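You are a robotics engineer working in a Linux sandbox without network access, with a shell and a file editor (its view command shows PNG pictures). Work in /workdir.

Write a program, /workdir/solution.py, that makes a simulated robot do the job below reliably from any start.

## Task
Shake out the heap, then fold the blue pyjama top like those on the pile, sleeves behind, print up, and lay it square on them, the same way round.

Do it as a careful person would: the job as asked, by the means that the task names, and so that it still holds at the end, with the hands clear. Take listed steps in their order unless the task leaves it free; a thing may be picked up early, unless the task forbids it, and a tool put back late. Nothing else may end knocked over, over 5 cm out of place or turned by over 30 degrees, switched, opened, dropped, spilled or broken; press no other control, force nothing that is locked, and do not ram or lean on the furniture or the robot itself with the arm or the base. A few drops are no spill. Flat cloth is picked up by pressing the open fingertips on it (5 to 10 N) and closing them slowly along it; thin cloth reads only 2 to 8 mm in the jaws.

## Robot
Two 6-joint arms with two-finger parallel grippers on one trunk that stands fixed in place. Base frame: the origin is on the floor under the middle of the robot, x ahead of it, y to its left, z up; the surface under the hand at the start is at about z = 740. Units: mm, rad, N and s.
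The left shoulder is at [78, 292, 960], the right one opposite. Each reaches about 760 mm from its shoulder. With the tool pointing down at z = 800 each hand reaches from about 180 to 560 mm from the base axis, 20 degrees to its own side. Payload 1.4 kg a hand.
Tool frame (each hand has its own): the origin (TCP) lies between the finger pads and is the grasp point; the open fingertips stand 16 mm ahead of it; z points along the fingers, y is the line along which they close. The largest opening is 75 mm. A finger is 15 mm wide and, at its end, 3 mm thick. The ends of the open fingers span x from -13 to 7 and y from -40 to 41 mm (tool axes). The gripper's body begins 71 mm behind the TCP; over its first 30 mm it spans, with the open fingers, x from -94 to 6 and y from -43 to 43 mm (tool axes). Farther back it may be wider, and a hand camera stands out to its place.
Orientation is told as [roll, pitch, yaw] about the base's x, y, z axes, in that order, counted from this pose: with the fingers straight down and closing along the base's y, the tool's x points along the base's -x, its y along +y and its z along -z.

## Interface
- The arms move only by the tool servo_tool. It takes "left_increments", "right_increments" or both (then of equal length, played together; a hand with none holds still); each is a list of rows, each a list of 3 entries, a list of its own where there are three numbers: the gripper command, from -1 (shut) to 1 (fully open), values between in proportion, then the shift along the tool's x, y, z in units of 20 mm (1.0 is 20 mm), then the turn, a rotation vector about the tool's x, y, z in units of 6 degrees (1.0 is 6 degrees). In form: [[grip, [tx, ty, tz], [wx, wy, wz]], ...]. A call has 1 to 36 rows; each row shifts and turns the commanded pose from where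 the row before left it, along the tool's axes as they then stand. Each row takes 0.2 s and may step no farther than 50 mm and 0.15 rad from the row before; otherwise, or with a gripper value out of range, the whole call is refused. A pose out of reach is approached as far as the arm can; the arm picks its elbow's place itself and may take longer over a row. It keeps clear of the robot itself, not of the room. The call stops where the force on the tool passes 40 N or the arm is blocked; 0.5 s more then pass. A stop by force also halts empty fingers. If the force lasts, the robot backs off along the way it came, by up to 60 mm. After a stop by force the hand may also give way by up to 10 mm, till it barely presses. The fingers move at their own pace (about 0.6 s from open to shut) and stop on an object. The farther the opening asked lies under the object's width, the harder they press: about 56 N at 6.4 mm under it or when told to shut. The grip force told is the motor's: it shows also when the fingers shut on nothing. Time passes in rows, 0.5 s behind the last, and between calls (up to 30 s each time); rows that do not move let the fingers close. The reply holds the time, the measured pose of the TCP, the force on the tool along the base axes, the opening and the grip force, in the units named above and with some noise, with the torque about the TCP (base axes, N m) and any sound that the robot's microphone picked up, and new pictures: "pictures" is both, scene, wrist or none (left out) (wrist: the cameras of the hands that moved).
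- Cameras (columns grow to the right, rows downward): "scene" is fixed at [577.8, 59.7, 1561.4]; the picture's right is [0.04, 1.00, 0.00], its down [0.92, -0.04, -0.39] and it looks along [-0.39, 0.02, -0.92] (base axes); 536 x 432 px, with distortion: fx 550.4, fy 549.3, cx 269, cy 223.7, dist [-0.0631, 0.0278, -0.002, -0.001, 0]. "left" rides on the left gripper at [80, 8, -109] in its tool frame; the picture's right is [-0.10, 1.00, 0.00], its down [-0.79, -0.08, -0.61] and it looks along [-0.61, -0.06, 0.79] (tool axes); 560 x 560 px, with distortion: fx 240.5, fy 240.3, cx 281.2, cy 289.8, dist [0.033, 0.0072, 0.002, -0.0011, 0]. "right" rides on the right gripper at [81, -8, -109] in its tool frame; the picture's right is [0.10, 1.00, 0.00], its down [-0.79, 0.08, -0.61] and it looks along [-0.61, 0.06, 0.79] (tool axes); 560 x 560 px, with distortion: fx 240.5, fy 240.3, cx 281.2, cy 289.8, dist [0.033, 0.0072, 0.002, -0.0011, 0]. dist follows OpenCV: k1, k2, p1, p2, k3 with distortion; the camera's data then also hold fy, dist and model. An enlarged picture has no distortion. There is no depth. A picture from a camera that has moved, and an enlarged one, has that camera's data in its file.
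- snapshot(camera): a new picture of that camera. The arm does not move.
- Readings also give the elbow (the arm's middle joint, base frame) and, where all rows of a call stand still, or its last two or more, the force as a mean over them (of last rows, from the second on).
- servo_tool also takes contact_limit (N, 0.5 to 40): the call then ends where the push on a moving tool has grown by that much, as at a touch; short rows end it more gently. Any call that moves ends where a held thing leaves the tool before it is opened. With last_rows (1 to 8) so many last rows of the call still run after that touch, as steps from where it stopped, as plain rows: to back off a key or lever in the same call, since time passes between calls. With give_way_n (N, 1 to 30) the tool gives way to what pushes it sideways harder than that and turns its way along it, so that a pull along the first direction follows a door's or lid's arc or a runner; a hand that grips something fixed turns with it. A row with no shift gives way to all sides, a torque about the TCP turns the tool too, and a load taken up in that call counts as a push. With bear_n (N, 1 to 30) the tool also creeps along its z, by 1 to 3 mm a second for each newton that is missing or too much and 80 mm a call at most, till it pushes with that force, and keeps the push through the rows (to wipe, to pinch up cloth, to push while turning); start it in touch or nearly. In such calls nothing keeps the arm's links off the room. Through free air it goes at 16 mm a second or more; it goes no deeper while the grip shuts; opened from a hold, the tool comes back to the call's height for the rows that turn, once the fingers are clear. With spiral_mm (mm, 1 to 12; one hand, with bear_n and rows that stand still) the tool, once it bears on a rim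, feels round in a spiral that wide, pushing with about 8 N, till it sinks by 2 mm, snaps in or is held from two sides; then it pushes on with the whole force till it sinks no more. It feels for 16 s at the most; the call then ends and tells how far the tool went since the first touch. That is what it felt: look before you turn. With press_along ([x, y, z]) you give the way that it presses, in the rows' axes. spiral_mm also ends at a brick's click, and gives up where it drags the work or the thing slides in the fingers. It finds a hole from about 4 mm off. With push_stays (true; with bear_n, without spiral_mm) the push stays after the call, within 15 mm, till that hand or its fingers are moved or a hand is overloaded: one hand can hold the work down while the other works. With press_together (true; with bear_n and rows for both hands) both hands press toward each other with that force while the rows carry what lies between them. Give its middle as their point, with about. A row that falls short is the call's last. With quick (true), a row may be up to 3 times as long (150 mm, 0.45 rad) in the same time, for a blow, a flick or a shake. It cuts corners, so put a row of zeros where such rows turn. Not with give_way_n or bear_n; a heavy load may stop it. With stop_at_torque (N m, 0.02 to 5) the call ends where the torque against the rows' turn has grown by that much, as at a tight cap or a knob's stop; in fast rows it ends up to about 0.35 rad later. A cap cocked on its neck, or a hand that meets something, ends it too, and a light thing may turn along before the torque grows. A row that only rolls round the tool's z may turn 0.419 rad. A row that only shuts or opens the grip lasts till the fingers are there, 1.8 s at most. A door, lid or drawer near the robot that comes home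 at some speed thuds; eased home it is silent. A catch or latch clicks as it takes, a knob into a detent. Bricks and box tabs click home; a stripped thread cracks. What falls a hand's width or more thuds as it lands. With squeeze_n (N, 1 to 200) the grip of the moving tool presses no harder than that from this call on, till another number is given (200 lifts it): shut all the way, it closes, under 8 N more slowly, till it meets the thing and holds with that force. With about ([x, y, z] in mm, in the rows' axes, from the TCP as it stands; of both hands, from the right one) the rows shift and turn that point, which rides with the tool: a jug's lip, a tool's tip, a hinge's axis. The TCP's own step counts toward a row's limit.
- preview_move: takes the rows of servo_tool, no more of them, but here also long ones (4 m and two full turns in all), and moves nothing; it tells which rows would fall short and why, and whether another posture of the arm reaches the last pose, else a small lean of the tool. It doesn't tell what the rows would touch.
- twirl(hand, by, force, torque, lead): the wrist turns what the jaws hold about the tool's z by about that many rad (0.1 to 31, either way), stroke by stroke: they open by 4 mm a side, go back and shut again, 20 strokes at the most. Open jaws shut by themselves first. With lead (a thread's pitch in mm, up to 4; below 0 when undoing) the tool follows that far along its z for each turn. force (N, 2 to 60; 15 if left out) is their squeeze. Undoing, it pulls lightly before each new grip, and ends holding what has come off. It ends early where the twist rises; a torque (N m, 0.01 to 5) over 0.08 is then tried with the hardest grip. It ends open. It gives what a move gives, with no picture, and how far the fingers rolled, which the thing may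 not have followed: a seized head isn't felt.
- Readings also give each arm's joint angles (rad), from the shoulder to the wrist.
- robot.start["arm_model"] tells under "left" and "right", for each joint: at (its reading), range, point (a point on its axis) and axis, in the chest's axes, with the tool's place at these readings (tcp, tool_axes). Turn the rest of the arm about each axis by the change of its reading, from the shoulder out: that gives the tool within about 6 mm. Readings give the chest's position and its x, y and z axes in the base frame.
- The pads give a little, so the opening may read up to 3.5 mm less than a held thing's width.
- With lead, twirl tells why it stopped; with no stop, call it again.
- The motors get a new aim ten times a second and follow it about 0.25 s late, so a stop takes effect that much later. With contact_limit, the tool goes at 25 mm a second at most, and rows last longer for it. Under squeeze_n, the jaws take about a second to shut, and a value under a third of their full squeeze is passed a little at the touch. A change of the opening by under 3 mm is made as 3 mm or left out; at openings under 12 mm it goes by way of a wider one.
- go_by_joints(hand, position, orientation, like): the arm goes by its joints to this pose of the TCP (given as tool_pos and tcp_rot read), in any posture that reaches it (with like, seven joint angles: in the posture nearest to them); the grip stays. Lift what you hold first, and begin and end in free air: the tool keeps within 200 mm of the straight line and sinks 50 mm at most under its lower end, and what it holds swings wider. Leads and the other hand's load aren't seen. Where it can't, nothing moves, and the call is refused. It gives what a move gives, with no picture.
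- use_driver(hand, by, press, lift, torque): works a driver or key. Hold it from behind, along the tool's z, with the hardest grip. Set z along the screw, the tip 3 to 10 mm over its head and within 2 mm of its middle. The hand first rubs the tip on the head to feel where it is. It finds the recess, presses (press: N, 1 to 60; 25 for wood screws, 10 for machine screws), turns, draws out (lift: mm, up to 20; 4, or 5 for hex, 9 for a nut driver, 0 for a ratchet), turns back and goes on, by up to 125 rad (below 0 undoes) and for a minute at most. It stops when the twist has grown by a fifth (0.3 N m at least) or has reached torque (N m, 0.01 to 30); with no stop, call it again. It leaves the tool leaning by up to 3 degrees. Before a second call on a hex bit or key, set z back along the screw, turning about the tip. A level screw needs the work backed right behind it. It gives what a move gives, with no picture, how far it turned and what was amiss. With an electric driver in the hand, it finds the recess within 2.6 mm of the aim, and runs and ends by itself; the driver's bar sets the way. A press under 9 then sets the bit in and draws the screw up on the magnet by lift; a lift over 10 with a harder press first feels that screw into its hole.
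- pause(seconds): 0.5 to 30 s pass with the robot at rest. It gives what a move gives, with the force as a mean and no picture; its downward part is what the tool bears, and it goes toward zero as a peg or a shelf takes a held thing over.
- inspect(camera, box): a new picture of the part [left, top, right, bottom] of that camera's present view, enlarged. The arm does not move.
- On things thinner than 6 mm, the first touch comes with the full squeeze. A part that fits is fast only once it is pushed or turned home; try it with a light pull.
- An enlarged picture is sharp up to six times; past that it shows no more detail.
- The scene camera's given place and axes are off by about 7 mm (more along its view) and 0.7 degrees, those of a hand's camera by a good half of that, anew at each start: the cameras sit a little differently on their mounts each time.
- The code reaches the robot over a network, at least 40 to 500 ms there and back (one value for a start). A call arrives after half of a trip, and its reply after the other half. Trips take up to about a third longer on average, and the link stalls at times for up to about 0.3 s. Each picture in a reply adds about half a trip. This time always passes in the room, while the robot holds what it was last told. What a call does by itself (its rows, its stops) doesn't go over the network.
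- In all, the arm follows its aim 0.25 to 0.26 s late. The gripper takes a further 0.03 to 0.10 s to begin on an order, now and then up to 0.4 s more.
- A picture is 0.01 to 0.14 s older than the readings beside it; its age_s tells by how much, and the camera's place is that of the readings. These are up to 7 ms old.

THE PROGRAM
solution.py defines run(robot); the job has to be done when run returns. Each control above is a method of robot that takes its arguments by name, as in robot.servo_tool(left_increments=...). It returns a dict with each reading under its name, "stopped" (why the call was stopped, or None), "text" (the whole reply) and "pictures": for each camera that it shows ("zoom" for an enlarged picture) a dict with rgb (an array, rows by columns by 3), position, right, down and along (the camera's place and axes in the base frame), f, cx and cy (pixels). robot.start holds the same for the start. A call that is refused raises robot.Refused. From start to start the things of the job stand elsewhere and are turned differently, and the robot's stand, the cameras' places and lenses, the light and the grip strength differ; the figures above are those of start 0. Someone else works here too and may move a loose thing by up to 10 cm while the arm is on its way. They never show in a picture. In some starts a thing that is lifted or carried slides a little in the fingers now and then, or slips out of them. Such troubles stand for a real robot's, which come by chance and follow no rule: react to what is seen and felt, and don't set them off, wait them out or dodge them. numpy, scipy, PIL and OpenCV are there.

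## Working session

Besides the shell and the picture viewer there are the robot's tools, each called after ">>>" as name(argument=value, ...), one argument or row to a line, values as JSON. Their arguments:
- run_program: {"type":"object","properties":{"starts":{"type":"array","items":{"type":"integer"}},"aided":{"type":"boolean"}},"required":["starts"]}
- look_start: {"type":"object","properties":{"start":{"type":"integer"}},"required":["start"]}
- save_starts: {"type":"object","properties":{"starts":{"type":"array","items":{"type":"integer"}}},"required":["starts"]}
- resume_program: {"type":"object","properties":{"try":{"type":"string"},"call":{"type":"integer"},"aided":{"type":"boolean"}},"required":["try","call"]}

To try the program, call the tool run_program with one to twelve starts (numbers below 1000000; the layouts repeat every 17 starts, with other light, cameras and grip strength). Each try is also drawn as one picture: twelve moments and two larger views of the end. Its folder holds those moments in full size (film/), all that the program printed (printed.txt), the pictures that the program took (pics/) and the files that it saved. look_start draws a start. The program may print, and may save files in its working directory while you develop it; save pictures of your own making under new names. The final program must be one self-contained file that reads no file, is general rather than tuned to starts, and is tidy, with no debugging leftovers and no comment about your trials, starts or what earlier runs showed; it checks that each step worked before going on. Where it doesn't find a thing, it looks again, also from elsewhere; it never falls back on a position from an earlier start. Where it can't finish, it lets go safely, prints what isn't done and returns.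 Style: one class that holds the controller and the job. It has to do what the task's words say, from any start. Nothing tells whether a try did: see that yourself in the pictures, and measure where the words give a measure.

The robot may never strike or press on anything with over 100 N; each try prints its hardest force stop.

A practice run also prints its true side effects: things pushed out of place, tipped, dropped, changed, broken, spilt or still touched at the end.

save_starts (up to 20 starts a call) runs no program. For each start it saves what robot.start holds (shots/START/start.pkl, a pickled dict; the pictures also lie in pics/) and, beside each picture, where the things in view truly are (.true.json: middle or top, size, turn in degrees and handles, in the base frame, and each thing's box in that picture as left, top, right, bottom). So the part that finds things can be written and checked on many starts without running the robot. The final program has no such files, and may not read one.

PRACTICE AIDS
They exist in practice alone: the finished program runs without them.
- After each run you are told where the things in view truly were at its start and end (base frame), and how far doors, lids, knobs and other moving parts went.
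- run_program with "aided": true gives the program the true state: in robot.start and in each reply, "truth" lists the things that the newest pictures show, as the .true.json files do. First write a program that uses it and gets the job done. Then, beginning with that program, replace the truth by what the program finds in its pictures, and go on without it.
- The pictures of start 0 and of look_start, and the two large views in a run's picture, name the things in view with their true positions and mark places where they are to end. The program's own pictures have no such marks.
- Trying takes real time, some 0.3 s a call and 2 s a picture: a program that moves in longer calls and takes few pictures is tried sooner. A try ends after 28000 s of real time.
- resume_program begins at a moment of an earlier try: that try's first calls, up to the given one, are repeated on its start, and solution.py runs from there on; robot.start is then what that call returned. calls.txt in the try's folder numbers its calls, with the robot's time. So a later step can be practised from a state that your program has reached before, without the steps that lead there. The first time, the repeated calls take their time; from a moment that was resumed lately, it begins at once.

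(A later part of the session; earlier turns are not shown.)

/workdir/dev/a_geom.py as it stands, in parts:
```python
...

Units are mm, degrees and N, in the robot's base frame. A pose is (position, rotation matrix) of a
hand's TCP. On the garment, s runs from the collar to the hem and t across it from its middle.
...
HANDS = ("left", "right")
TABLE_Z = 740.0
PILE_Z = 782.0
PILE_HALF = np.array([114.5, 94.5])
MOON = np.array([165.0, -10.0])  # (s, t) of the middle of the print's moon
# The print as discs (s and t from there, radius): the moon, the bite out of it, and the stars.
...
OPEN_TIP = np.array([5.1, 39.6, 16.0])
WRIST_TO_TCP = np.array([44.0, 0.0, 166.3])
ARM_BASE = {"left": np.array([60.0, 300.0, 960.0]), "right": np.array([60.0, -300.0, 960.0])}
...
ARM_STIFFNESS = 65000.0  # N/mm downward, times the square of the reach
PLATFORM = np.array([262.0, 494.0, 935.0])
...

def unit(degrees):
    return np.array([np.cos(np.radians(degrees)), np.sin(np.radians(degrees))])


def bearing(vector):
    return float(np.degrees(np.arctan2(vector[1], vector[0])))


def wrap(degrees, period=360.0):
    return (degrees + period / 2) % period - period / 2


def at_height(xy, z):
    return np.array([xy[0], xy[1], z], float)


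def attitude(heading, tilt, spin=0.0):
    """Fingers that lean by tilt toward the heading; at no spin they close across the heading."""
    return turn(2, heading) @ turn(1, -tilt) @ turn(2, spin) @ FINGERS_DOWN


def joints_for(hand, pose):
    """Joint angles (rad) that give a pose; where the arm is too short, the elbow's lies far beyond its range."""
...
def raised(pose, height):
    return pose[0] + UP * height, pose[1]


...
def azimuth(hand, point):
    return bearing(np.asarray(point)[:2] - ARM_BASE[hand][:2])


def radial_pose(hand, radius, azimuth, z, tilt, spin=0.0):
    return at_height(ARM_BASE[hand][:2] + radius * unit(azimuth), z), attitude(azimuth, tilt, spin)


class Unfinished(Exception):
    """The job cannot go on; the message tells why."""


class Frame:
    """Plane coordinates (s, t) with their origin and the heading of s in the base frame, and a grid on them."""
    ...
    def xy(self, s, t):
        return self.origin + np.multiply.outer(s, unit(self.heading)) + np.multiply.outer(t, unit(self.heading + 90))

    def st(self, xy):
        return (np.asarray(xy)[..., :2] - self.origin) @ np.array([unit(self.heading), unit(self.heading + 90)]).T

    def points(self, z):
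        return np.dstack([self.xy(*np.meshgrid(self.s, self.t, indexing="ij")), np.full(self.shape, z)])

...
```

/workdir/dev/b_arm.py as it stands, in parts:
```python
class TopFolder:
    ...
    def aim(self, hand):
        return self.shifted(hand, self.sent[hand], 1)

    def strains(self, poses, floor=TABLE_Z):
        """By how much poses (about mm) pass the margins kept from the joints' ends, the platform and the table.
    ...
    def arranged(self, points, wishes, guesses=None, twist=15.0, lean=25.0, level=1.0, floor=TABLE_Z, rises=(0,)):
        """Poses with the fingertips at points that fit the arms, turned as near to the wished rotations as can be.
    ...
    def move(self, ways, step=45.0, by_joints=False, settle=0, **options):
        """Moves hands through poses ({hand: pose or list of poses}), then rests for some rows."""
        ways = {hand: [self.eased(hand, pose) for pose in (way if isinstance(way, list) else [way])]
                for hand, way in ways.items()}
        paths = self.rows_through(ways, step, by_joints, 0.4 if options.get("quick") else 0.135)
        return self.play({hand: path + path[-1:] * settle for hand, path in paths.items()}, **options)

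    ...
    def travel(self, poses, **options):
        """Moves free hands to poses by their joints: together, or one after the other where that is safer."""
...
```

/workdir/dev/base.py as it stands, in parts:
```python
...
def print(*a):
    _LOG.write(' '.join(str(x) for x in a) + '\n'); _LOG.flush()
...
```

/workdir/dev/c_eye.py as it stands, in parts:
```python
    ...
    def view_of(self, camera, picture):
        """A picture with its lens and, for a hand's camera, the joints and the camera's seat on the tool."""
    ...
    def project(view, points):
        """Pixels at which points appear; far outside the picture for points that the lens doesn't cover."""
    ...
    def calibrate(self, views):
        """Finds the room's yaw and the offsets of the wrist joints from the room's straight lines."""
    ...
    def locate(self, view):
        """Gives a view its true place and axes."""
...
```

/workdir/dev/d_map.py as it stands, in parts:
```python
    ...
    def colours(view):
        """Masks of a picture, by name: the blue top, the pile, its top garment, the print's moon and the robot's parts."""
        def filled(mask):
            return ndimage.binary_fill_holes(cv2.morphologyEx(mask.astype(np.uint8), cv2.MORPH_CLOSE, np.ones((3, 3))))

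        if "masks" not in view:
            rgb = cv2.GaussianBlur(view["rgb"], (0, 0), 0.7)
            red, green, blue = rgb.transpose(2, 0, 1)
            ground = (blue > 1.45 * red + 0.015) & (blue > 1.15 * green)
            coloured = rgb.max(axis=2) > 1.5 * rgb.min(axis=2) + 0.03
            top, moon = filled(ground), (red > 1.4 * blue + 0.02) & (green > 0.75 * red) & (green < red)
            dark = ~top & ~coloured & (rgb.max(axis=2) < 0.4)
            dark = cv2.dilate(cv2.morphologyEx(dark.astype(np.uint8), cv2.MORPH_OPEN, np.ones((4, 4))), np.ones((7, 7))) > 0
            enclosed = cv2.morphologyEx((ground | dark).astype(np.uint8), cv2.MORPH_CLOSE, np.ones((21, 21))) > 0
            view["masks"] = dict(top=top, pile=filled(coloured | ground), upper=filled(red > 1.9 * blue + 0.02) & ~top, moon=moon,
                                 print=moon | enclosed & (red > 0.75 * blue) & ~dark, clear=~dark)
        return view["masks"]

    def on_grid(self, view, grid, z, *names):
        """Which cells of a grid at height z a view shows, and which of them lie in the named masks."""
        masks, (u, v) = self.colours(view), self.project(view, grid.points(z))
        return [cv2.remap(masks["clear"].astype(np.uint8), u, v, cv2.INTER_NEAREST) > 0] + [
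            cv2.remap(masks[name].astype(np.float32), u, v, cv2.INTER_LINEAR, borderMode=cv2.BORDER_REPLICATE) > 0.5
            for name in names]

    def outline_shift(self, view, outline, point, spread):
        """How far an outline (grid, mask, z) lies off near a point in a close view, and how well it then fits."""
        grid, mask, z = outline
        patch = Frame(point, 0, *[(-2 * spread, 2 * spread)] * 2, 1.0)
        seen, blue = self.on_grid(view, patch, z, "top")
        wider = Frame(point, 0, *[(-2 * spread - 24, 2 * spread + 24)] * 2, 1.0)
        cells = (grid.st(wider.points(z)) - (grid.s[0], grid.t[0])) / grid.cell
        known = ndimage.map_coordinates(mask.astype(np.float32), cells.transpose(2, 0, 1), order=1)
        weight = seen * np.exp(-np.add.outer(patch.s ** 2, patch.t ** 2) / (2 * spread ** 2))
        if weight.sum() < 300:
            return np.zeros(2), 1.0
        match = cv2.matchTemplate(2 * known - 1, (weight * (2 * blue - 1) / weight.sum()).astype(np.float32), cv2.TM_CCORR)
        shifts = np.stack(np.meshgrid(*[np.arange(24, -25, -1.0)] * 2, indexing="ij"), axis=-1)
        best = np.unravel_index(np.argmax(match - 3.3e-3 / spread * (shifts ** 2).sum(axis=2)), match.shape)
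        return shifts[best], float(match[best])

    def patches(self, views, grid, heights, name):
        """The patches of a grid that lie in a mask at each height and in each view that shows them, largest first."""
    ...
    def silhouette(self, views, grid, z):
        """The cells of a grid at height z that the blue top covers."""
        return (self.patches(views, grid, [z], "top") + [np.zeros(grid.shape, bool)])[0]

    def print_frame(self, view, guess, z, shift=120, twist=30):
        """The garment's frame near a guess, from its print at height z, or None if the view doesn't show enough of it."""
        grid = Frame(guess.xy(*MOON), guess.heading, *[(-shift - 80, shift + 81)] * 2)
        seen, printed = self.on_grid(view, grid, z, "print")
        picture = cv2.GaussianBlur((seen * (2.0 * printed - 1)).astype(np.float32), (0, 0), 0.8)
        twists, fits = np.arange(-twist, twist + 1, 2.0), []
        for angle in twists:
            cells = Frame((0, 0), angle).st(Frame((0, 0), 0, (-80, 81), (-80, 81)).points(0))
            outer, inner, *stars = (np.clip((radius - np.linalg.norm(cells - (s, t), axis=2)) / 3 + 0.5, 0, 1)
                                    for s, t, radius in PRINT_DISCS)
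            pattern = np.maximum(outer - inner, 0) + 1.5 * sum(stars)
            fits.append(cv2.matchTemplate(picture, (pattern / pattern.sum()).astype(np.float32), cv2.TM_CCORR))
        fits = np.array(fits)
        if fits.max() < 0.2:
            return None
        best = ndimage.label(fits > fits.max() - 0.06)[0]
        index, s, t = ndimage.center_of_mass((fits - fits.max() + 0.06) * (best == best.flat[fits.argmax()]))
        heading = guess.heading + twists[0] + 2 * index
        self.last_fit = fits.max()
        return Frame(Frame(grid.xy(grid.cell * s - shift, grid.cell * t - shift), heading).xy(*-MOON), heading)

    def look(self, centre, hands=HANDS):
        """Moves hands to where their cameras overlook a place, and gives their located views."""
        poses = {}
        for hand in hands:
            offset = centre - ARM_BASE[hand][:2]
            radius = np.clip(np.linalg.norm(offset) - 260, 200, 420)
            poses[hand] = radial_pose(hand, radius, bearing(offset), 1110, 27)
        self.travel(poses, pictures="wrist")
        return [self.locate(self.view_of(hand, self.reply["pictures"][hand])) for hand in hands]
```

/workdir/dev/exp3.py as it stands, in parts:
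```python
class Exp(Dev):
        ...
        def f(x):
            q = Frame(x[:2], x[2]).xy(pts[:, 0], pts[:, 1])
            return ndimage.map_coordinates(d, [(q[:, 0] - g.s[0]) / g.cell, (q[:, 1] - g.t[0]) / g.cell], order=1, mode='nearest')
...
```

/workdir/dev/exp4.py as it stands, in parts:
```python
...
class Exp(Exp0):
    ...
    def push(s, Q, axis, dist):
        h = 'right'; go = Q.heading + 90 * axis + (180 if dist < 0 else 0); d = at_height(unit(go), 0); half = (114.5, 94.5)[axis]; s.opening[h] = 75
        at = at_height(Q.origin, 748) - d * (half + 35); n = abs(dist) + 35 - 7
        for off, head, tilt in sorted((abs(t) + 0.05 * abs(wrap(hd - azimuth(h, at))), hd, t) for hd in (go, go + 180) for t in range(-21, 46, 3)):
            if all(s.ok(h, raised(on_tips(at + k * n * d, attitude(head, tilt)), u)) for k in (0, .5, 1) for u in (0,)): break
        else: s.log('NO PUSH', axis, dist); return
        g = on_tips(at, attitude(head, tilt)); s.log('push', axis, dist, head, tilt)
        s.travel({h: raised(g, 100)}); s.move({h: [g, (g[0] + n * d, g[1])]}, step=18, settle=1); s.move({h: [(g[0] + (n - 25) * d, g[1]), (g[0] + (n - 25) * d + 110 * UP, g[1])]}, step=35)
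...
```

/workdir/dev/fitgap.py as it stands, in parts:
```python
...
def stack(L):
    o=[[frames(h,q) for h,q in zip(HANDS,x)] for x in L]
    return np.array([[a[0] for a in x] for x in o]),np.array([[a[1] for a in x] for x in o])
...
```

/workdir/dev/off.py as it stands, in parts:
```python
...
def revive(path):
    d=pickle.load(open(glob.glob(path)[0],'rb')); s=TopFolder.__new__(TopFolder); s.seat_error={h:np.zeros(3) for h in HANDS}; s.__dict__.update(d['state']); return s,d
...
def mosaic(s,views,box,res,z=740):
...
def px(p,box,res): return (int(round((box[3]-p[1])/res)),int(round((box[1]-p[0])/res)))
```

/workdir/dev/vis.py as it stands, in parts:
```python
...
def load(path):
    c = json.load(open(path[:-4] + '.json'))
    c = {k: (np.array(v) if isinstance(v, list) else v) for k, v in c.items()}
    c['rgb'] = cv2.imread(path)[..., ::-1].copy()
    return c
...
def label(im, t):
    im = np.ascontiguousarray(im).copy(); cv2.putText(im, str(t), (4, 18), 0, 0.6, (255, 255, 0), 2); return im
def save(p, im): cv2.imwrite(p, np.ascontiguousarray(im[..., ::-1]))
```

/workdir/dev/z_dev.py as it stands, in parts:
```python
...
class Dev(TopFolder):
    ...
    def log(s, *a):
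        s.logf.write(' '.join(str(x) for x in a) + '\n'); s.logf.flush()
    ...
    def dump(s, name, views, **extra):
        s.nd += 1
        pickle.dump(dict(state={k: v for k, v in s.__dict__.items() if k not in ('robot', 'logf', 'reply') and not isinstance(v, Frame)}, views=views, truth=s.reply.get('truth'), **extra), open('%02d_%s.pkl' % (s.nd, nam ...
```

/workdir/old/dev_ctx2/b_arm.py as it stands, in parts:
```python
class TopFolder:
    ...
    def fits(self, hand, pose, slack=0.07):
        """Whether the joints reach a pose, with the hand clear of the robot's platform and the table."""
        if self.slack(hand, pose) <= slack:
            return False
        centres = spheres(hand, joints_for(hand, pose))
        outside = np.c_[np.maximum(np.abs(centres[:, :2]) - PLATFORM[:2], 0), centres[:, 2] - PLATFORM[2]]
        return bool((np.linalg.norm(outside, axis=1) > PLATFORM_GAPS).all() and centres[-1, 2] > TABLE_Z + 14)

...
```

```bash
cd /workdir; export OMP_NUM_THREADS=1; python3 - <<'E'
s=open('dev/d_map.py').read()
s=s.replace('''"""How far an outline (grid, mask, z) lies off near a point in a close view, and how well it then fits."""
        grid, mask, z = outline''','''"""How far an outline (grid, mask, z, name) lies off near a point in a close view, and how well it then fits."""
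        grid, mask, z, name = outline''').replace('seen, blue = self.on_grid(view, patch, z, "top")','seen, blue = self.on_grid(view, patch, z, name)').replace('        self.last_fit = fits.max()\n','')
i=s.index('    def look(')
s=s[:i]+'''    def pictures_from(self, poses):
        self.travel(poses, pictures="wrist")
        return [self.locate(self.view_of(hand, self.reply["pictures"][hand])) for hand in poses]

    def look(self, centre, back=260.0, height=1110.0):
        """The views of both hands' cameras from where they overlook a place."""
        radii = {hand: np.clip(np.linalg.norm(centre - ARM_BASE[hand][:2]) - back, 200, 420) for hand in HANDS}
        return self.pictures_from({hand: radial_pose(hand, radii[hand], azimuth(hand, centre), height, 27) for hand in HANDS})

    def look_down(self, centre, hand="right", height=1120.0):
        """The view of one hand's camera from as nearly above a place as its arm gets."""
        radius, outward = np.linalg.norm(centre - ARM_BASE[hand][:2]), azimuth(hand, centre)
        for back in range(20, 600, 20):
            rotation = attitude(outward, np.degrees(np.arctan2(back, height - PILE_Z)) - 14)
            pose = at_height(centre - back * unit(outward), height) - rotation @ CAMERA, rotation
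            if back > radius - 250 or self.strains({hand: pose})[0].max() < 4:
                return self.pictures_from({hand: pose})[0]
        raise Unfinished("a place is too far away to be seen")

'''
open('dev/d_map.py','w').write(s)
s=open('dev/a_geom.py').read()
s=s.replace('WRIST_TO_TCP =','CAMERA = np.array([80.0, 0.0, -109.0])\nWRIST_TO_TCP =')
s=s.replace('''class Unfinished(Exception):
    """The job cannot go on; the message tells why."""
''','''def off_platform(xy):
    """How far points lie beside the robot's platform, seen from above."""
    beyond = np.abs(xy) - PLATFORM[:2]
    return np.linalg.norm(np.maximum(beyond, 0), axis=-1) + np.minimum(beyond.max(axis=-1), 0)


class Unfinished(Exception):
    """The job cannot go on; the message tells why."""


class Setback(Exception):
    """A step did not work, and the top has to be spread out anew; the message tells why."""
''')
s=s.replace('''def unit(degrees):
    return np.array([np.cos(np.radians(degrees)), np.sin(np.radians(degrees))])


def bearing(vector):
    return float(np.degrees(np.arctan2(vector[1], vector[0])))
''','''def unit(degrees):
    return np.stack([np.cos(np.radians(degrees)), np.sin(np.radians(degrees))], axis=-1)


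def bearing(vector):
    return np.degrees(np.arctan2(np.asarray(vector)[..., 1], np.asarray(vector)[..., 0]))
''').replace("np.asarray(point)[:2] - ARM_BASE[hand][:2]","np.asarray(point)[..., :2] - ARM_BASE[hand][:2]")
s=s.replace('''    def points(self, z):''','''    def moved(self, s, t, degrees=0.0):
        return Frame(self.xy(s, t), self.heading + degrees)

    def grid(self, s_range, t_range, cell=2.0):
        return Frame(self.origin, self.heading, s_range, t_range, cell)

    def points(self, z):''')
open('dev/a_geom.py','w').write(s)
E
cat > dev/f_room.py <<'E'

    # ------------------------------------------------------------------ room

    def survey(self):
        """Calibrates the cameras, and finds the heap, the pile and the table; gives the heap's outline."""
        views = [self.view_of(hand, self.reply["pictures"][hand]) for hand in HANDS]
        for left, right in SURVEY:
            self.travel({"left": radial_pose("left", *left), "right": radial_pose("right", *right)}, pictures="wrist")
            views += [self.view_of(hand, self.reply["pictures"][hand]) for hand in HANDS]
        self.calibrate(views)
        views = [self.locate(view) for view in views[2:]]
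        self.home = self.find_pile(views)
        outline = self.find_top(views)
        self.find_table(views, np.array([self.home.origin, self.cells_of(outline).mean(axis=0)]))
        return outline

    def search(self, views, name, z, least_area):
        """The middle of the largest patch of a mask within reach; looks round for it if the views show none."""
        grid = Frame((0, 0), 0, (-400, 1100), (-1150, 900), 5.0)
        for hand, outward in (("left", 0), ("right", 0), ("right", -45), ("right", -95), ("left", 45), (None, None)):
            for patch in self.patches(views, grid, [z], name):
                if least_area < patch.sum() * grid.cell ** 2 < 160000:
                    return grid.cells(patch).mean(axis=0)
            if hand:
                views = self.pictures_from({hand: radial_pose(hand, 330, outward, 1130, 22)})
        raise Unfinished("the %s is not to be seen" % ("blue top" if name == "top" else "pile"))

    def find_top(self, views):
        """The outline (grid, mask, z, name) of the blue top, from views that show all of it."""
        for back in (260, 340, 180):
            grid = Frame(self.search(views, "top", TABLE_Z + 4, 12000), 0)
            mask = self.silhouette(views, grid, TABLE_Z + 4)
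            seen = np.any([self.on_grid(view, grid, TABLE_Z + 4)[0] for view in views], axis=0)
            if mask.any() and seen[ndimage.binary_dilation(mask, iterations=3)].mean() > 0.995:
                break
            views = self.look(grid.origin, back)
        return grid, mask, TABLE_Z + 4, "top"

    @staticmethod
    def cells_of(outline):
        return outline[0].xy(*outline[0].cells(outline[1]).T)

    def pile_in(self, view, near, covered=False):
        """The frame (toward the collars) and the outline of the pile near a point, or None if a view doesn't show it whole."""
        grid = Frame(near, 0, (-260, 260), (-260, 260))
        heights, name = ((TABLE_Z + 10, PILE_Z + 18), "pile") if covered else ((PILE_Z - 12, PILE_Z - 2), "upper")
        for mask in self.patches([view], grid, heights, name)[:1]:
            seen, moon = self.on_grid(view, grid, heights[1], "moon")
            cells = grid.xy(*grid.cells(mask).T)
            if (28000 < mask.sum() * grid.cell ** 2 < (60000 if covered else 40000) and (moon & mask).sum() > 150
                    and seen[ndimage.binary_dilation(mask, iterations=3)].mean() > 0.98):
                middle, heading = cells.mean(axis=0), cv2.minAreaRect(cells.astype(np.float32))[2]
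                away = bearing(middle - grid.xy(*grid.cells(moon & mask).mean(axis=0)))
                frame = Frame(middle, wrap(away + wrap(heading - away, 90))).moved(2, 0)
                return frame, (grid, mask, heights[1] - 2, name)
        return None

    def see_pile(self, near, covered=False):
        """The pile's frame and outline from above; looks again from higher up, and then round the table."""
        for height in (1120, 1200, 1120):
            view = self.look_down(near, height=height)
            found = self.pile_in(view, near, covered)
            if found:
                return found
            near = self.search([view], "top" if covered else "upper", PILE_Z, 8000)
        raise Unfinished("the pile cannot be made out")

    def find_pile(self, views):
        return self.see_pile(self.search(views, "upper", PILE_Z - 7, 15000))[0]

    def find_table(self, views, things):
        """Finds the table's edges as the nearest sharp lines along the room's axes beyond things that lie on it."""
        ends = []
        for view in views:
            rays = np.stack(view["lines"][:2], axis=1) @ view["rotation"].T
            rays = rays[(rays[..., 2] < -0.2).all(axis=1) & (view["lines"][2] > 30)]
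            points = view["position"] - rays / rays[..., 2:] * (view["position"][2] - TABLE_Z)
            shares = np.linspace(0.1, 0.9, 9)[:, None]
            u, v = self.project(view, points[:, :1] * shares + points[:, 1:] * (1 - shares))
            step = cv2.morphologyEx(cv2.GaussianBlur(view["rgb"].mean(axis=2), (0, 0), 1), cv2.MORPH_GRADIENT, np.ones((5, 5)))
            ends.append(points[np.median(ndimage.map_coordinates(step, [v, u], order=1), axis=1) > 0.05, :, :2])
        ends = np.concatenate(ends)
        ends = ends[np.linalg.norm(ends[:, :, None] - things, axis=3).max(axis=1).min(axis=1) > 260]
        self.table = []
        for heading in self.room_yaw + np.arange(4) * 90:
            outward, along = Frame((0, 0), heading).st(ends).transpose(2, 1, 0)
            inside = Frame((0, 0), heading).st(things)
            keep = (np.ptp(outward, axis=0) < 0.05 * np.ptp(along, axis=0)) & (outward[0] > inside[:, 0].max() + 90)
            lengths = np.ptp(np.clip(along, inside[:, 1].min() - 130, inside[:, 1].max() + 130), axis=0)[keep]
            offsets = outward.mean(axis=0)[keep]
            edges = offsets[(np.abs(offsets[:, None] - offsets) < 12) @ lengths > 250]
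            self.table.append((unit(heading), np.median(edges[edges < edges.min() + 20]) if len(edges) else inside[:, 0].max() + 150))

    def on_table(self, xy):
        """How far points lie inside the table's edges."""
        return np.min([edge - xy @ outward for outward, edge in self.table], axis=0)

    @staticmethod
    def off_pile(xy, origin, heading):
        """How far points lie outside a pile at a place."""
        along, across = ((np.abs(((xy - origin) * unit(heading + turned)).sum(axis=-1))) for turned in (0, 90))
        return np.maximum(along - PILE_HALF[0], across - PILE_HALF[1])

    def places(self, usual, cloth, reaches, avoid=None):
        """Places near the usual one (x, y, heading) for a step, best first: costs, origins, headings and cloth points.

        The cloth points (s, t) are to lie on the table and off the pile to avoid. reaches gives, for each hand, points
        (s, t) with the farthest they may be from its base and the nearest they may be to the platform.
        """
        x, y, twist = np.mgrid[-210:211:15, -450:451:15, -30:31:6].reshape(3, -1)
        origins = np.c_[x, y] + usual[:2]
        headings = usual[2] + twist + np.mean([azimuth(hand, origins) - azimuth(hand, usual[:2]) for hand in HANDS], axis=0)

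        def placed(points):
            points = np.array(points, float)[:, None]
            return origins + points[..., :1] * unit(headings) + points[..., 1:2] * unit(headings + 90)

        cloth = placed(cloth)
        excess = [(10 - self.on_table(cloth)) / 15]
        if avoid:
            excess.append((40 - self.off_pile(cloth, avoid.origin, avoid.heading)) / 10)
        for hand, points in reaches.items():
            farthest, nearest = np.array(points).T[2:, :, None]
            excess += [(np.linalg.norm(placed(points) - ARM_BASE[hand][:2], axis=2) - farthest) / 8,
                       (nearest - off_platform(placed(points))) / 6]
        costs = (np.hypot(x, y) / 100) ** 2 + (twist / 12) ** 2 + (np.maximum(np.concatenate(excess), 0) ** 2).sum(axis=0)
        best = np.argsort(costs)[:400]
        return costs[best], origins[best], headings[best], cloth[:, best]

    def plan_layout(self):
        """Chooses where the top is spread, where it is folded in half, and where the pile takes it."""
        def both_sides(points):
            return [(s, side * t) for s, t in points for side in (1, -1)]

        reaches = {hand: [(s - 500, side * t, farthest, nearest) for s, t, farthest, nearest in
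                          [(660, 250, 720, 0), (345, 250, 650, 45), (620, 135, 640, 0), (715, 135, 750, 0), (312, 135, 650, 45)]]
                   for hand, side in zip(HANDS, (1, -1))}
        _, origins, headings, _ = self.places((500, -10, 0), both_sides([(-190, 155), (-110, 215), (70, 200), (200, 55)]),
                                              reaches, self.home)
        self.spread_at = Frame(origins[0], headings[0]).moved(-500, 0)
        start = HALF_LAY[0][0] - 114
        reaches = {"left": [(-104, 140, 640, 45), (start, 140, 740, 0), (-92, -94, 610, 80)],
                   "right": [(-104, -140, 640, 60), (start, -140, 740, 0), (58, -94, 610, 80)]}
        cloth = both_sides([(-114, 160), (-50, 190), (10, 200), (60, 160), (90, 110), (114, 55), (114, 0), (-114, 80)])
        costs, origins, headings, cloth = self.places((530, 126, -55), cloth, reaches, self.home)
        reaches = {"left": [(-80, -90, 650, 75), (-80, 103, 740, 0)], "right": [(75, -90, 640, 75), (0, 0, 570, 110)]}
        pile_costs, piles, pile_headings, _ = self.places((480, -210, -60), both_sides([PILE_HALF, -PILE_HALF]), reaches)
        clear = self.off_pile(cloth[:, :, None], piles, pile_headings).min(axis=0)
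        costs = costs[:, None] + pile_costs + (np.maximum(45 - clear, 0) / 6) ** 2
        half, pile = np.unravel_index(costs.argmin(), costs.shape)
        self.halve_at = Frame(origins[half], headings[half]).moved(-114, 0)
        self.pile_at = Frame(piles[pile], pile_headings[pile])
E
python3 - <<'E'
s=open('/workdir/dev/a_geom.py').read()
s=s.replace('''UP = np''','''# Poses (radius, azimuth, z, tilt, spin) of the left and right hand from which the room is first seen.
SURVEY = [((330, -5, 1030, 12, 30), (330, -10, 1030, 12, -30)), ((380, -35, 1060, 23, -30), (320, -55, 1060, 15, 30)),
          ((220, -25, 1110, 32), (220, 25, 1110, 32))]
# Ways (s, height, tilt) along which the hands lay the top down: by its cuffs, by its hem, and by its middle.
CUFF_LAY = [(660, 350, 60), (640, 295, 55), (545, 185, 40), (430, 75, 20), (345, 15, 5)]
HEM_LAY = [(715, 455, 70), (690, 415, 65), (600, 320, 55), (500, 215, 45), (400, 110, 30), (312, 14, 10)]
HALF_LAY = [(290, 250, 45), (260, 205, 45), (150, 140, 35), (50, 55, 25), (10, 12, 20)]
UP = np''',1)
open('/workdir/dev/a_geom.py','w').write(s)
E
cat > tmp/lay.py <<'E'
exec(open('/workdir/dev/off.py').read())
ims=[]; box=(-300,1000,-1050,600); res=6.5; out={}
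for k in range(17):
    s,d=revive(f'tmp/sv{k}.pkl'); views=[v for v in d['views'] if v['camera']!='scene']
    near=s.search(views,'upper',775,15000); f=[x for x in (s.pile_in(v,near) for v in views) if x]
    T=[t for t in sum([x or [] for x in d['truths']],[]) if 'orange' in t['name']]
    s.home=Frame(T[0]['centre'],T[0]['yaw']+90) if T else f[0][0]
    g=Frame(s.search(views[2:],'top',744,12000),0); m=s.silhouette(views[2:],g,744); seen=np.any([s.on_grid(v,g,744)[0] for v in views[2:]],axis=0)
    s.find_table(views[2:],np.array([s.home.origin,g.origin])); t0=time.time(); s.plan_layout()
    fr=lambda F:(*F.origin.round().astype(int).tolist(),round(F.heading))
    print(k,'home',fr(s.home),[(s.home.st(x[0].origin).round().tolist(),round(wrap(x[0].heading-s.home.heading))) for x in f][:2],'L',fr(s.spread_at.moved(500,0)),'H',fr(s.halve_at.moved(114,0)),'Q',fr(s.pile_at),round(time.time()-t0,1),seen[m].mean().round(3),[int(t[1]) for t in s.table])
    out[k]=dict(table=s.table,home=fr(s.home),heap=s.cells_of((g,m))[::7],yaw=s.room_yaw)
    im=mosaic(s,views,box,res).copy()
    def poly(F,P,c): cv2.polylines(im,[np.array([px(F.xy(*p),box,res) for p in P])],True,c,1)
    poly(s.spread_at,[(310,155),(560,155),(570,215),(700,55),(700,-55),(570,-215),(560,-155),(310,-155)],(255,0,0))
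    poly(s.halve_at,[(0,160),(124,200),(228,55),(228,-55),(124,-200),(0,-160)],(0,0,255)); poly(s.pile_at,[(114,94),(114,-94),(-114,-94),(-114,94)],(0,150,0))
    if k in (0,1,2,7,9,16,6,15): ims.append(label(im,str(k)))
save('tmp/a.png',grid(ims,4)); pickle.dump(out,open('tmp/layouts.pkl','wb'))
E
echo > dev/g_pile.py; python3 tmp/lay.py
```

```text
0 home (519, -519, -4) [] L (500, -10, 0) H (530, 126, -55) Q (480, -210, -60) 1.4 1.0 [905, 402, -227, 896]
1 home (-82, -829, -17) [] L (500, -235, 10) H (440, -144, -103) Q (465, -120, -40) 1.9 1.0 [342, -271, 803, 967]
2 home (49, -592, -72) [] L (515, -10, 0) H (500, 51, -61) Q (510, -255, -63) 1.5 1.0 [825, 594, -117, 712]
3 home (375, -511, -31) [([0.0, -3.0], 1), ([1.0, 2.0], -1)] L (500, -10, 0) H (530, 126, -55) Q (480, -210, -60) 1.9 1.0 [866, 410, -229, 904]
4 home (423, -600, -26) [([-2.0, 2.0], 2)] L (500, -10, 0) H (530, 96, -58) Q (480, -225, -61) 1.7 1.0 [928, 298, -238, 990]
5 home (341, -684, -10) [([3.0, 2.0], 1)] L (500, -10, 0) H (530, 126, -55) Q (480, -210, -60) 1.6 1.0 [861, 357, -223, 952]
6 home (440, -460, 4) [([-3.0, 8.0], 0)] L (500, -10, 0) H (530, 126, -55) Q (480, -210, -60) 1.4 1.0 [973, 443, -274, 840]
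7 home (52, -578, -13) [] L (500, -25, -1) H (530, 126, -55) Q (480, -210, -60) 1.4 1.0 [822, 697, -116, 593]
8 home (491, -574, 26) [] L (500, -10, 0) H (530, 126, -55) Q (480, -210, -60) 1.5 1.0 [915, 354, -218, 950]
9 home (746, -256, 49) [([0.0, 0.0], 0)] L (545, 110, -8) H (500, 141, -53) Q (600, -135, -52) 1.2 1.0 [914, 22, -222, 1082]
10 home (543, -655, 18) [] L (500, -10, 0) H (530, 126, -55) Q (480, -210, -60) 1.6 1.0 [983, 346, -283, 927]
11 home (456, -610, 27) [] L (500, -10, 0) H (530, 126, -55) Q (480, -210, -60) 1.0 1.0 [867, 344, -234, 949]
12 home (498, -571, -16) [] L (500, -10, 0) H (530, 126, -55) Q (480, -210, -60) 1.3 1.0 [960, 394, -275, 901]
13 home (501, -613, 22) [] L (500, -10, 0) H (530, 126, -55) Q (480, -210, -60) 1.2 1.0 [977, 345, -281, 942]
14 home (480, -676, -24) [([-16.0, -8.0], -1)] L (500, -10, 0) H (530, 126, -55) Q (480, -210, -60) 1.3 1.0 [869, 359, -224, 944]
15 home (409, -653, -13) [([-22.0, -6.0], 2), ([-23.0, -3.0], 0)] L (500, -10, 0) H (530, 126, -55) Q (480, -210, -60) 1.4 1.0 [817, 407, -248, 902]
16 home (3, -598, -39) [] L (545, -55, 2) H (485, 6, -65) Q (510, -285, -66) 1.4 1.0 [876, 553, -174, 777]
```

View /workdir/tmp/a.png

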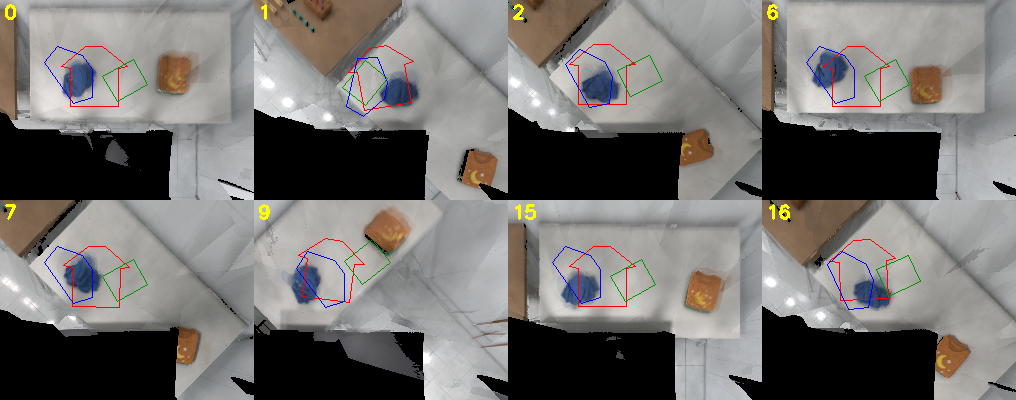

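```bash
cd /workdir; export OMP_NUM_THREADS=1; python3 - <<'E'
s=open('dev/f_room.py').read()
s=s.replace("x, y, twist = np.mgrid[-210:211:15, -450:451:15, -30:31:6].reshape(3, -1)","x, y, twist = np.mgrid[-150:211:15, -390:391:15, -30:31:5].reshape(3, -1)")
s=s.replace("best = np.argsort(costs)[:400]","best = np.arange(0, len(costs), 13) + costs.reshape(-1, 13).argmin(axis=1)\n        best = best[np.argsort(costs[best])[:400]]")
s=s.replace('''        views = [self.locate(view) for view in views[2:]]
        self.home = self.find_pile(views)
        outline = self.find_top(views)
''','''        views = [self.locate(view) for view in views]
        self.home = self.find_pile(views)
        outline = self.find_top(views[2:])
''')
open('dev/f_room.py','w').write(s)
s=open('dev/a_geom.py').read()
s=s.replace("SURVEY = [((330, -5, 1030, 12, 30)","SURVEY = [((330, 8, 1030, 12, 30)")
open('dev/a_geom.py','w').write(s)
E
sed -i 's/s.find_table(views\[2:\]/s.find_table(views/' tmp/lay.py; python3 tmp/lay.py | sed 's/\[(.*)\]//' | egrep '^(1|2|4|7|9|16) '
cat > dev/g_pile.py <<'E'

    # ------------------------------------------------------------------ pile

    def draw_pile(self, pile, goal):
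        """Presses the right hand's open fingertips on the pile and slides it round the arm's base toward a frame."""
        base = ARM_BASE["right"][:2]
        first, last = pile.origin - base, goal.origin - base
        swing = wrap(bearing(last) - bearing(first))
        grip = pile.st(pile.origin - np.clip(np.linalg.norm(first) - 520, 0, 85) * unit(bearing(first)))
        twist = swing + np.clip(wrap(goal.heading - pile.heading - swing), -125, 125) * (0.6 if np.linalg.norm(first) > 650 else 1)
        way = []
        for share in np.linspace(0, 1, int(np.linalg.norm(last - first) / 70 + abs(twist) / 40) + 2):
            radius = np.linalg.norm(first) * (1 - share) + np.linalg.norm(last) * share
            radius += max(370 - radius, 0) * np.sin(np.pi * share)
            frame = Frame(base + radius * unit(bearing(first) + swing * share), pile.heading + twist * share)
            heading = bearing(first) + (swing - twist) * (0.1 if np.linalg.norm(first) > 650 else 0.3) + twist * share
            cost, poses = self.arranged({"right": at_height(frame.xy(*grip), PILE_Z)}, {"right": attitude(heading, 0)},
                                        {"right": way[-1][1] if way else attitude(heading, 20)}, twist=3, level=0.02)
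            if np.isinf(cost):
                break
            way.append(poses["right"])
        if len(way) < 2:
            raise Unfinished("the pile is out of reach")
        self.opening["right"] = 75.0
        if not self.travel({"right": raised(way[0], 50)}):
            return
        self.move({"right": raised(way[0], 5)}, step=25, settle=1)
        give = np.sum((way[0][0][:2] - base) ** 2) / ARM_STIFFNESS
        lag = np.clip(self.pose("right")[0][2] - way[0][0][2] - 5, -8, 8)
        self.move({"right": raised(way[0], -PRESS(give) - lag)}, step=15, settle=1)
        start, sunk = self.pose("right")[0], self.aim("right")[0][2] - way[0][0][2]
        if self.move({"right": [raised(pose, sunk) for pose in way[1:]]}, step=DRAW_STEP, settle=1):
            short = (way[-1][0] - way[0][0]) - (self.pose("right")[0] - start)
            self.move({"right": (self.aim("right")[0] + at_height(short, 0), way[-1][1])}, step=DRAW_STEP, settle=1)
        position, rotation = self.pose("right")
        self.move({"right": [(at_height(position, self.aim("right")[0][2]), rotation), (position + UP * 70, rotation)]}, step=30)

    def fetch_pile(self):
        """Slides the pile to where both hands reach it; gives its frame and its outline."""
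        pile, outline = self.see_pile(self.pile.origin)
        for _ in range(4):
            self.pile = pile
            if np.linalg.norm(pile.origin - self.pile_at.origin) < 40 and abs(wrap(pile.heading - self.pile_at.heading)) < 16:
                return pile, outline
            self.draw_pile(pile, self.pile_at)
            pile, outline = self.see_pile(self.pile_at.origin)
        raise Unfinished("the pile does not come within reach of both hands")

    def pushes(self, states):
        """For piles (x, y, heading) and each push with the fingertips on a side: the pile after it, the fingertips'
        first and last place, the mean bearing into that side, and whether the arm can do it.
        """
        side, offset, slant, length = (part.ravel() for part in np.meshgrid(
            np.arange(4), np.linspace(-0.6, 0.6, 7), np.linspace(-24, 24, 7), [12, 24, 45, 75, 115, 170]))
        normal = states[:, 2:] + 90 * side
        arm = (PILE_HALF[side % 2] + 5)[:, None] * unit(normal) + (offset * PILE_HALF[1 - side % 2])[:, None] * unit(normal + 90)
        lever, first = np.linalg.norm(arm, axis=2), states[:, None, :2] - arm
        last = first + length[:, None] * unit(normal + slant)
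        # The fingertips stick to the side, and the pile swings out ahead of them against the table's friction.
        before = np.radians(wrap(bearing(arm) - normal - slant))
        after = 2 * np.arctan(np.tan(before / 2) * np.exp(length * lever / (PILE_GYRATION ** 2 + lever ** 2)))
        turned = np.degrees(after - before)
        middle = last + lever[..., None] * unit(normal + slant + np.degrees(after))
        fits = (np.abs(slant - turned) < 32) & (np.abs(turned) < 36)
        fits &= self.on_table(middle) > min(125, self.on_table(self.home.origin) - 15, self.on_table(states[0, :2]))
        for point in (first - 35 * unit(normal), last):
            radius = np.linalg.norm(point - ARM_BASE["right"][:2], axis=2)
            outward = np.cos(np.radians(normal - azimuth("right", point)))
            fits &= (radius < 550 + 100 * outward) & (radius > 240 + 50 * outward) & (off_platform(point - 55 * unit(normal)) > 0)
        return np.dstack([middle, states[:, 2:] + turned]), first, last, normal + turned / 2, fits

    def next_pushes(self, pile):
        """Pushes (first place, last place, bearing, frame reached) that begin a short way home for the pile, best first."""
        def distance(states):
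            off = np.linalg.norm(states[..., :2] - self.home.origin, axis=-1)
            return np.hypot(off, 2.2 * wrap(states[..., 2] - self.home.heading))

        states = np.array([[*pile.origin, pile.heading]])
        opening = [part[0] for part in self.pushes(states)]
        roots = np.flatnonzero(opening[4])
        states, values = opening[0][roots], np.full(len(opening[4]), np.inf)
        for depth in range(4):
            np.minimum.at(values, roots, distance(states) + 14 * depth + 0.05 * distance(opening[0][roots]))
            order = np.argsort(distance(states))
            unlike = np.unique((states[order] // (30, 30, 12)).astype(int), axis=0, return_index=True)[1]
            keep = order[np.sort(unlike)[:70]]
            if depth < 3 and len(keep):
                outcomes, *_, fits = self.pushes(states[keep])
                states, roots = outcomes[fits], roots[keep][np.nonzero(fits)[0]]
        return [(opening[1][index], opening[2][index], opening[3][index], Frame(opening[0][index], opening[0][index, 2]))
                for index in np.argsort(values)[:25] if values[index] < distance(np.array([*pile.origin, pile.heading])) + 14]

    def push_way(self, first, last, normal):
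        """Poses for a push with the shut fingers, which lean back from what lies on the pile, or None."""
        points = [first - 35 * unit(normal), first, (first + last) / 2, last, last - 25 * unit(normal)]
        options = []
        for about, tilt in ((0, 38), (180, -22)):
            poses, total = [], 0.0
            for point in points:
                wish = attitude(normal + about, tilt)
                cost, found = self.arranged({"right": at_height(point, TABLE_Z + 8)}, {"right": wish},
                                            {"right": poses[-1][1] if poses else wish}, twist=30, lean=10,
                                            rises=(0,) if poses else (0, 90))
                poses.append(found["right"])
                edges = poses[-1][1] @ [[0, 0.4], [0, 0], [1, 1]]
                total += cost if (unit(normal) @ edges[:2] / -edges[2]).min() > 0.17 else np.inf
                if np.isinf(total):
                    break
            if np.isfinite(total) and abs(joints_for("right", poses[0])[5] - joints_for("right", poses[-1])[5]) < 2.5:
                options.append((total, poses))
        return min(options, key=lambda option: option[0])[1] if options else None

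    def push_pile(self, way):
        self.opening["right"] = 0.0
        if self.travel({"right": raised(way[0], 90)}) and self.move({"right": raised(way[0], 8)}, step=30, settle=1):
            lag = np.clip(self.pose("right")[0] - self.aim("right")[0], -10, 10)
            self.move({"right": [raised(pose, -0.6 * lag[2]) for pose in way[:-1]]}, step=20, settle=1)
        self.move({"right": [way[-1], raised(way[-1], 100)]}, step=30)
        self.opening["right"] = 75.0

    def return_pile(self, covered):
        """Pushes the pile back to where it lay."""
        for count in range(16):
            self.pile = self.see_pile(self.pile.origin, covered)[0]
            off, turned = np.linalg.norm(self.pile.origin - self.home.origin), abs(wrap(self.pile.heading - self.home.heading))
            self.note("pile at", self.pile.origin, round(self.pile.heading), "off", round(off), round(turned))
            if off < 12 + count and turned < 5 + count / 2:
                return
            ways = ((self.push_way(*push[:3]), push[3]) for push in self.next_pushes(self.pile))
            way, goal = next((option for option in ways if option[0]), (None, None))
            if way is None:
                break
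            self.note("push to", goal.origin, round(goal.heading))
            self.push_pile(way)
            self.pile = goal
        if off > 40 or turned > 24:
            raise Unfinished("the pile is %d mm and %d degrees from where it lay" % (off, turned))
E
cat >> dev/a_geom.py <<'E'
E
python3 - <<'E'
s=open('/workdir/dev/a_geom.py').read()
s=s.replace("MOON = np","PILE_GYRATION = 95.0  # of its friction on the table\nPRESS = lambda give: 26\nDRAW_STEP = 22\nMOON = np",1)
open('/workdir/dev/a_geom.py','w').write(s)
E
cat > tmp/pushsim.py <<'E'
exec(open('/workdir/dev/off.py').read())
LY=pickle.load(open('tmp/layouts.pkl','rb')); rng=np.random.default_rng(int(sys.argv[2]))
for k in eval(sys.argv[1]):
    s,d=revive(f'tmp/sv{k}.pkl'); s.table=LY[k]['table']; h=LY[k]['home']; s.home=Frame(h,h[2]); s.plan_layout(); P=s.pile_at; log=[]; t0=time.time()
    for n in range(14):
        off,tu=np.linalg.norm(P.origin-s.home.origin),wrap(P.heading-s.home.heading)
        if off<12+n and abs(tu)<5+n/2: break
        M=Frame(P.origin+rng.normal(0,5,2),P.heading+rng.normal(0,2)); way=None
        for i,p in enumerate(s.next_pushes(M)):
            way=s.push_way(*p[:3])
            if way: break
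        if not way: log.append('STUCK'); break
        a,b=p[0],p[1]; v=(b-a)/np.linalg.norm(b-a); c=P.origin-a; rho=rng.uniform(75,125); ln=np.linalg.norm(b-a)+rng.normal(0,5); l=np.linalg.norm(c)
        f0=np.radians(wrap(bearing(c)-bearing(v))); f1=2*np.arctan(np.tan(f0/2)*np.exp(ln*l/(rho**2+l*l)))
        P=Frame(a+v*ln+l*unit(bearing(v)+np.degrees(f1)),P.heading+np.degrees(f1-f0))
        log.append(f"{i}:{np.linalg.norm(b-a):.0f}>{np.linalg.norm(P.origin-s.home.origin):.0f}/{wrap(P.heading-s.home.heading):.0f}")
    print(k,len(log),' '.join(log),'cpu',round(time.time()-t0))
E
python3 tmp/pushsim.py 'range(0,9)' 1 > tmp/o1 & python3 tmp/pushsim.py 'range(9,17)' 1; wait; cat tmp/o1
```

```text
1 home (-82, -829, -17) [] L (485, -235, 4) H (440, -114, -107) Q (420, -390, -84) 1.6 1.0 [330, -271, 803, 969]
2 home (49, -592, -72) [] L (500, -25, -1) H (500, 51, -61) Q (510, -255, -63) 1.1 1.0 [825, 594, -116, 712]
4 home (423, -600, -26)  L (500, -10, 0) H (530, 96, -58) Q (480, -225, -61) 1.1 1.0 [928, 296, -238, 990]
7 home (52, -578, -13) [] L (500, -25, -1) H (530, 126, -55) Q (480, -210, -60) 1.2 1.0 [822, 697, -117, 593]
9 home (746, -256, 49)  L (545, 95, -6) H (515, 171, -51) Q (585, -135, -47) 1.3 1.0 [919, 204, -220, 1082]
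16 home (3, -598, -39) [] L (545, -55, 1) H (485, 6, -70) Q (510, -285, -66) 1.0 1.0 [877, 550, -174, 777]
9 5 0:170>43/-81 0:115>46/-59 0:24>61/-55 0:24>75/-49 STUCK cpu 1
10 14 0:170>286/-83 0:170>123/-85 0:170>40/-62 0:45>68/-53 0:24>82/-49 0:12>93/-45 0:12>101/-43 0:12>106/-42 0:12>117/-39 0:12>123/-37 0:12>126/-36 0:12>129/-36 0:12>138/-33 STUCK cpu 4
11 14 0:170>244/-89 0:170>82/-91 0:115>97/-67 0:24>107/-62 0:12>114/-59 0:12>126/-55 0:12>130/-53 0:12>137/-51 0:12>142/-50 0:12>146/-48 0:12>153/-46 0:12>165/-43 0:12>178/-39 STUCK cpu 6
12 14 0:170>209/-67 0:115>102/-64 0:170>50/-35 0:24>67/-29 0:12>84/-23 0:12>87/-22 0:12>86/-23 0:12>96/-19 0:12>106/-17 0:12>111/-15 0:12>117/-13 0:12>124/-11 0:12>132/-8 STUCK cpu 5
13 14 0:170>232/-84 0:170>69/-85 0:115>57/-60 0:24>66/-57 0:24>80/-51 0:12>85/-49 0:12>95/-47 0:12>103/-44 0:12>112/-40 0:45>117/-29 0:12>118/-27 0:24>125/-20 0:12>131/-16 0:12>134/-14 cpu 4
14 14 0:170>316/-57 0:170>150/-58 0:170>40/-30 0:24>45/-26 0:12>48/-24 0:12>51/-23 0:12>57/-20 0:12>65/-17 0:12>74/-14 0:12>81/-11 0:12>84/-11 0:12>95/-7 0:12>106/-3 0:12>117/1 cpu 6
15 13 0:170>309/-67 0:170>136/-67 0:115>55/-54 0:45>67/-48 0:24>83/-43 0:12>91/-40 0:12>97/-38 0:12>108/-34 0:12>120/-32 0:12>131/-28 0:12>139/-25 0:12>151/-21 STUCK cpu 4
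16 11 0:115>570/-51 0:170>474/-67 0:115>406/-88 0:75>346/-99 0:170>216/-123 0:170>301/-90 0:115>346/-77 0:115>279/-67 1:115>187/-45 0:170>70/-13 2:75>13/3 cpu 7
0 12 0:170>138/-58 0:170>65/-38 0:24>76/-34 0:12>83/-31 0:12>82/-31 0:12>90/-28 0:12>99/-25 0:12>107/-22 0:12>115/-19 0:12>126/-16 0:12>137/-12 STUCK cpu 5
1 7 0:170>534/-66 0:75>484/-62 0:170>343/-37 0:170>198/-47 0:115>100/-35 0:115>26/-7 0:24>14/-7 cpu 4
2 14 0:170>505/-17 0:170>426/-39 0:170>321/-60 0:115>238/-63 0:170>165/-65 0:12>165/-66 0:24>174/-59 0:12>180/-57 0:12>183/-56 0:12>188/-53 0:12>195/-50 0:12>198/-48 0:12>204/-45 0:12>207/-43 cpu 6
3 14 0:170>198/-46 0:170>102/-46 0:12>104/-45 0:24>113/-40 0:12>118/-38 0:12>126/-34 0:12>132/-31 0:12>133/-31 0:12>140/-24 0:12>144/-24 0:12>148/-21 0:12>153/-19 0:12>158/-18 0:12>162/-17 cpu 8
4 14 0:170>243/-66 0:170>79/-67 0:115>16/-46 0:24>28/-39 0:115>111/-17 0:75>159/-2 0:115>102/27 0:115>79/12 0:12>80/13 0:12>85/10 0:12>87/10 0:12>92/10 0:12>97/10 0:12>103/11 cpu 7
5 14 0:115>417/-72 0:170>247/-83 0:170>85/-85 0:75>22/-79 0:45>31/-73 0:170>142/-45 0:24>139/-46 0:12>143/-42 0:12>148/-40 0:12>149/-39 0:12>157/-35 0:12>166/-31 0:12>175/-28 0:75>172/-10 cpu 8
6 9 0:170>92/-64 0:75>92/-49 0:170>208/-21 0:12>208/-21 0:12>209/-21 0:12>211/-21 0:12>213/-21 0:12>217/-21 STUCK cpu 4
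7 8 0:75>583/-57 0:170>467/-82 0:170>317/-82 2:170>175/-53 0:45>141/-48 0:170>76/-46 1:75>66/-25 0:115>19/-2 cpu 4
8 14 0:170>190/-88 0:115>80/-91 0:115>77/-73 0:24>90/-67 0:24>102/-62 0:12>118/-57 0:12>124/-55 0:12>133/-53 0:12>141/-50 0:12>145/-49 0:12>154/-46 0:12>159/-44 0:12>164/-43 STUCK cpu 5
```

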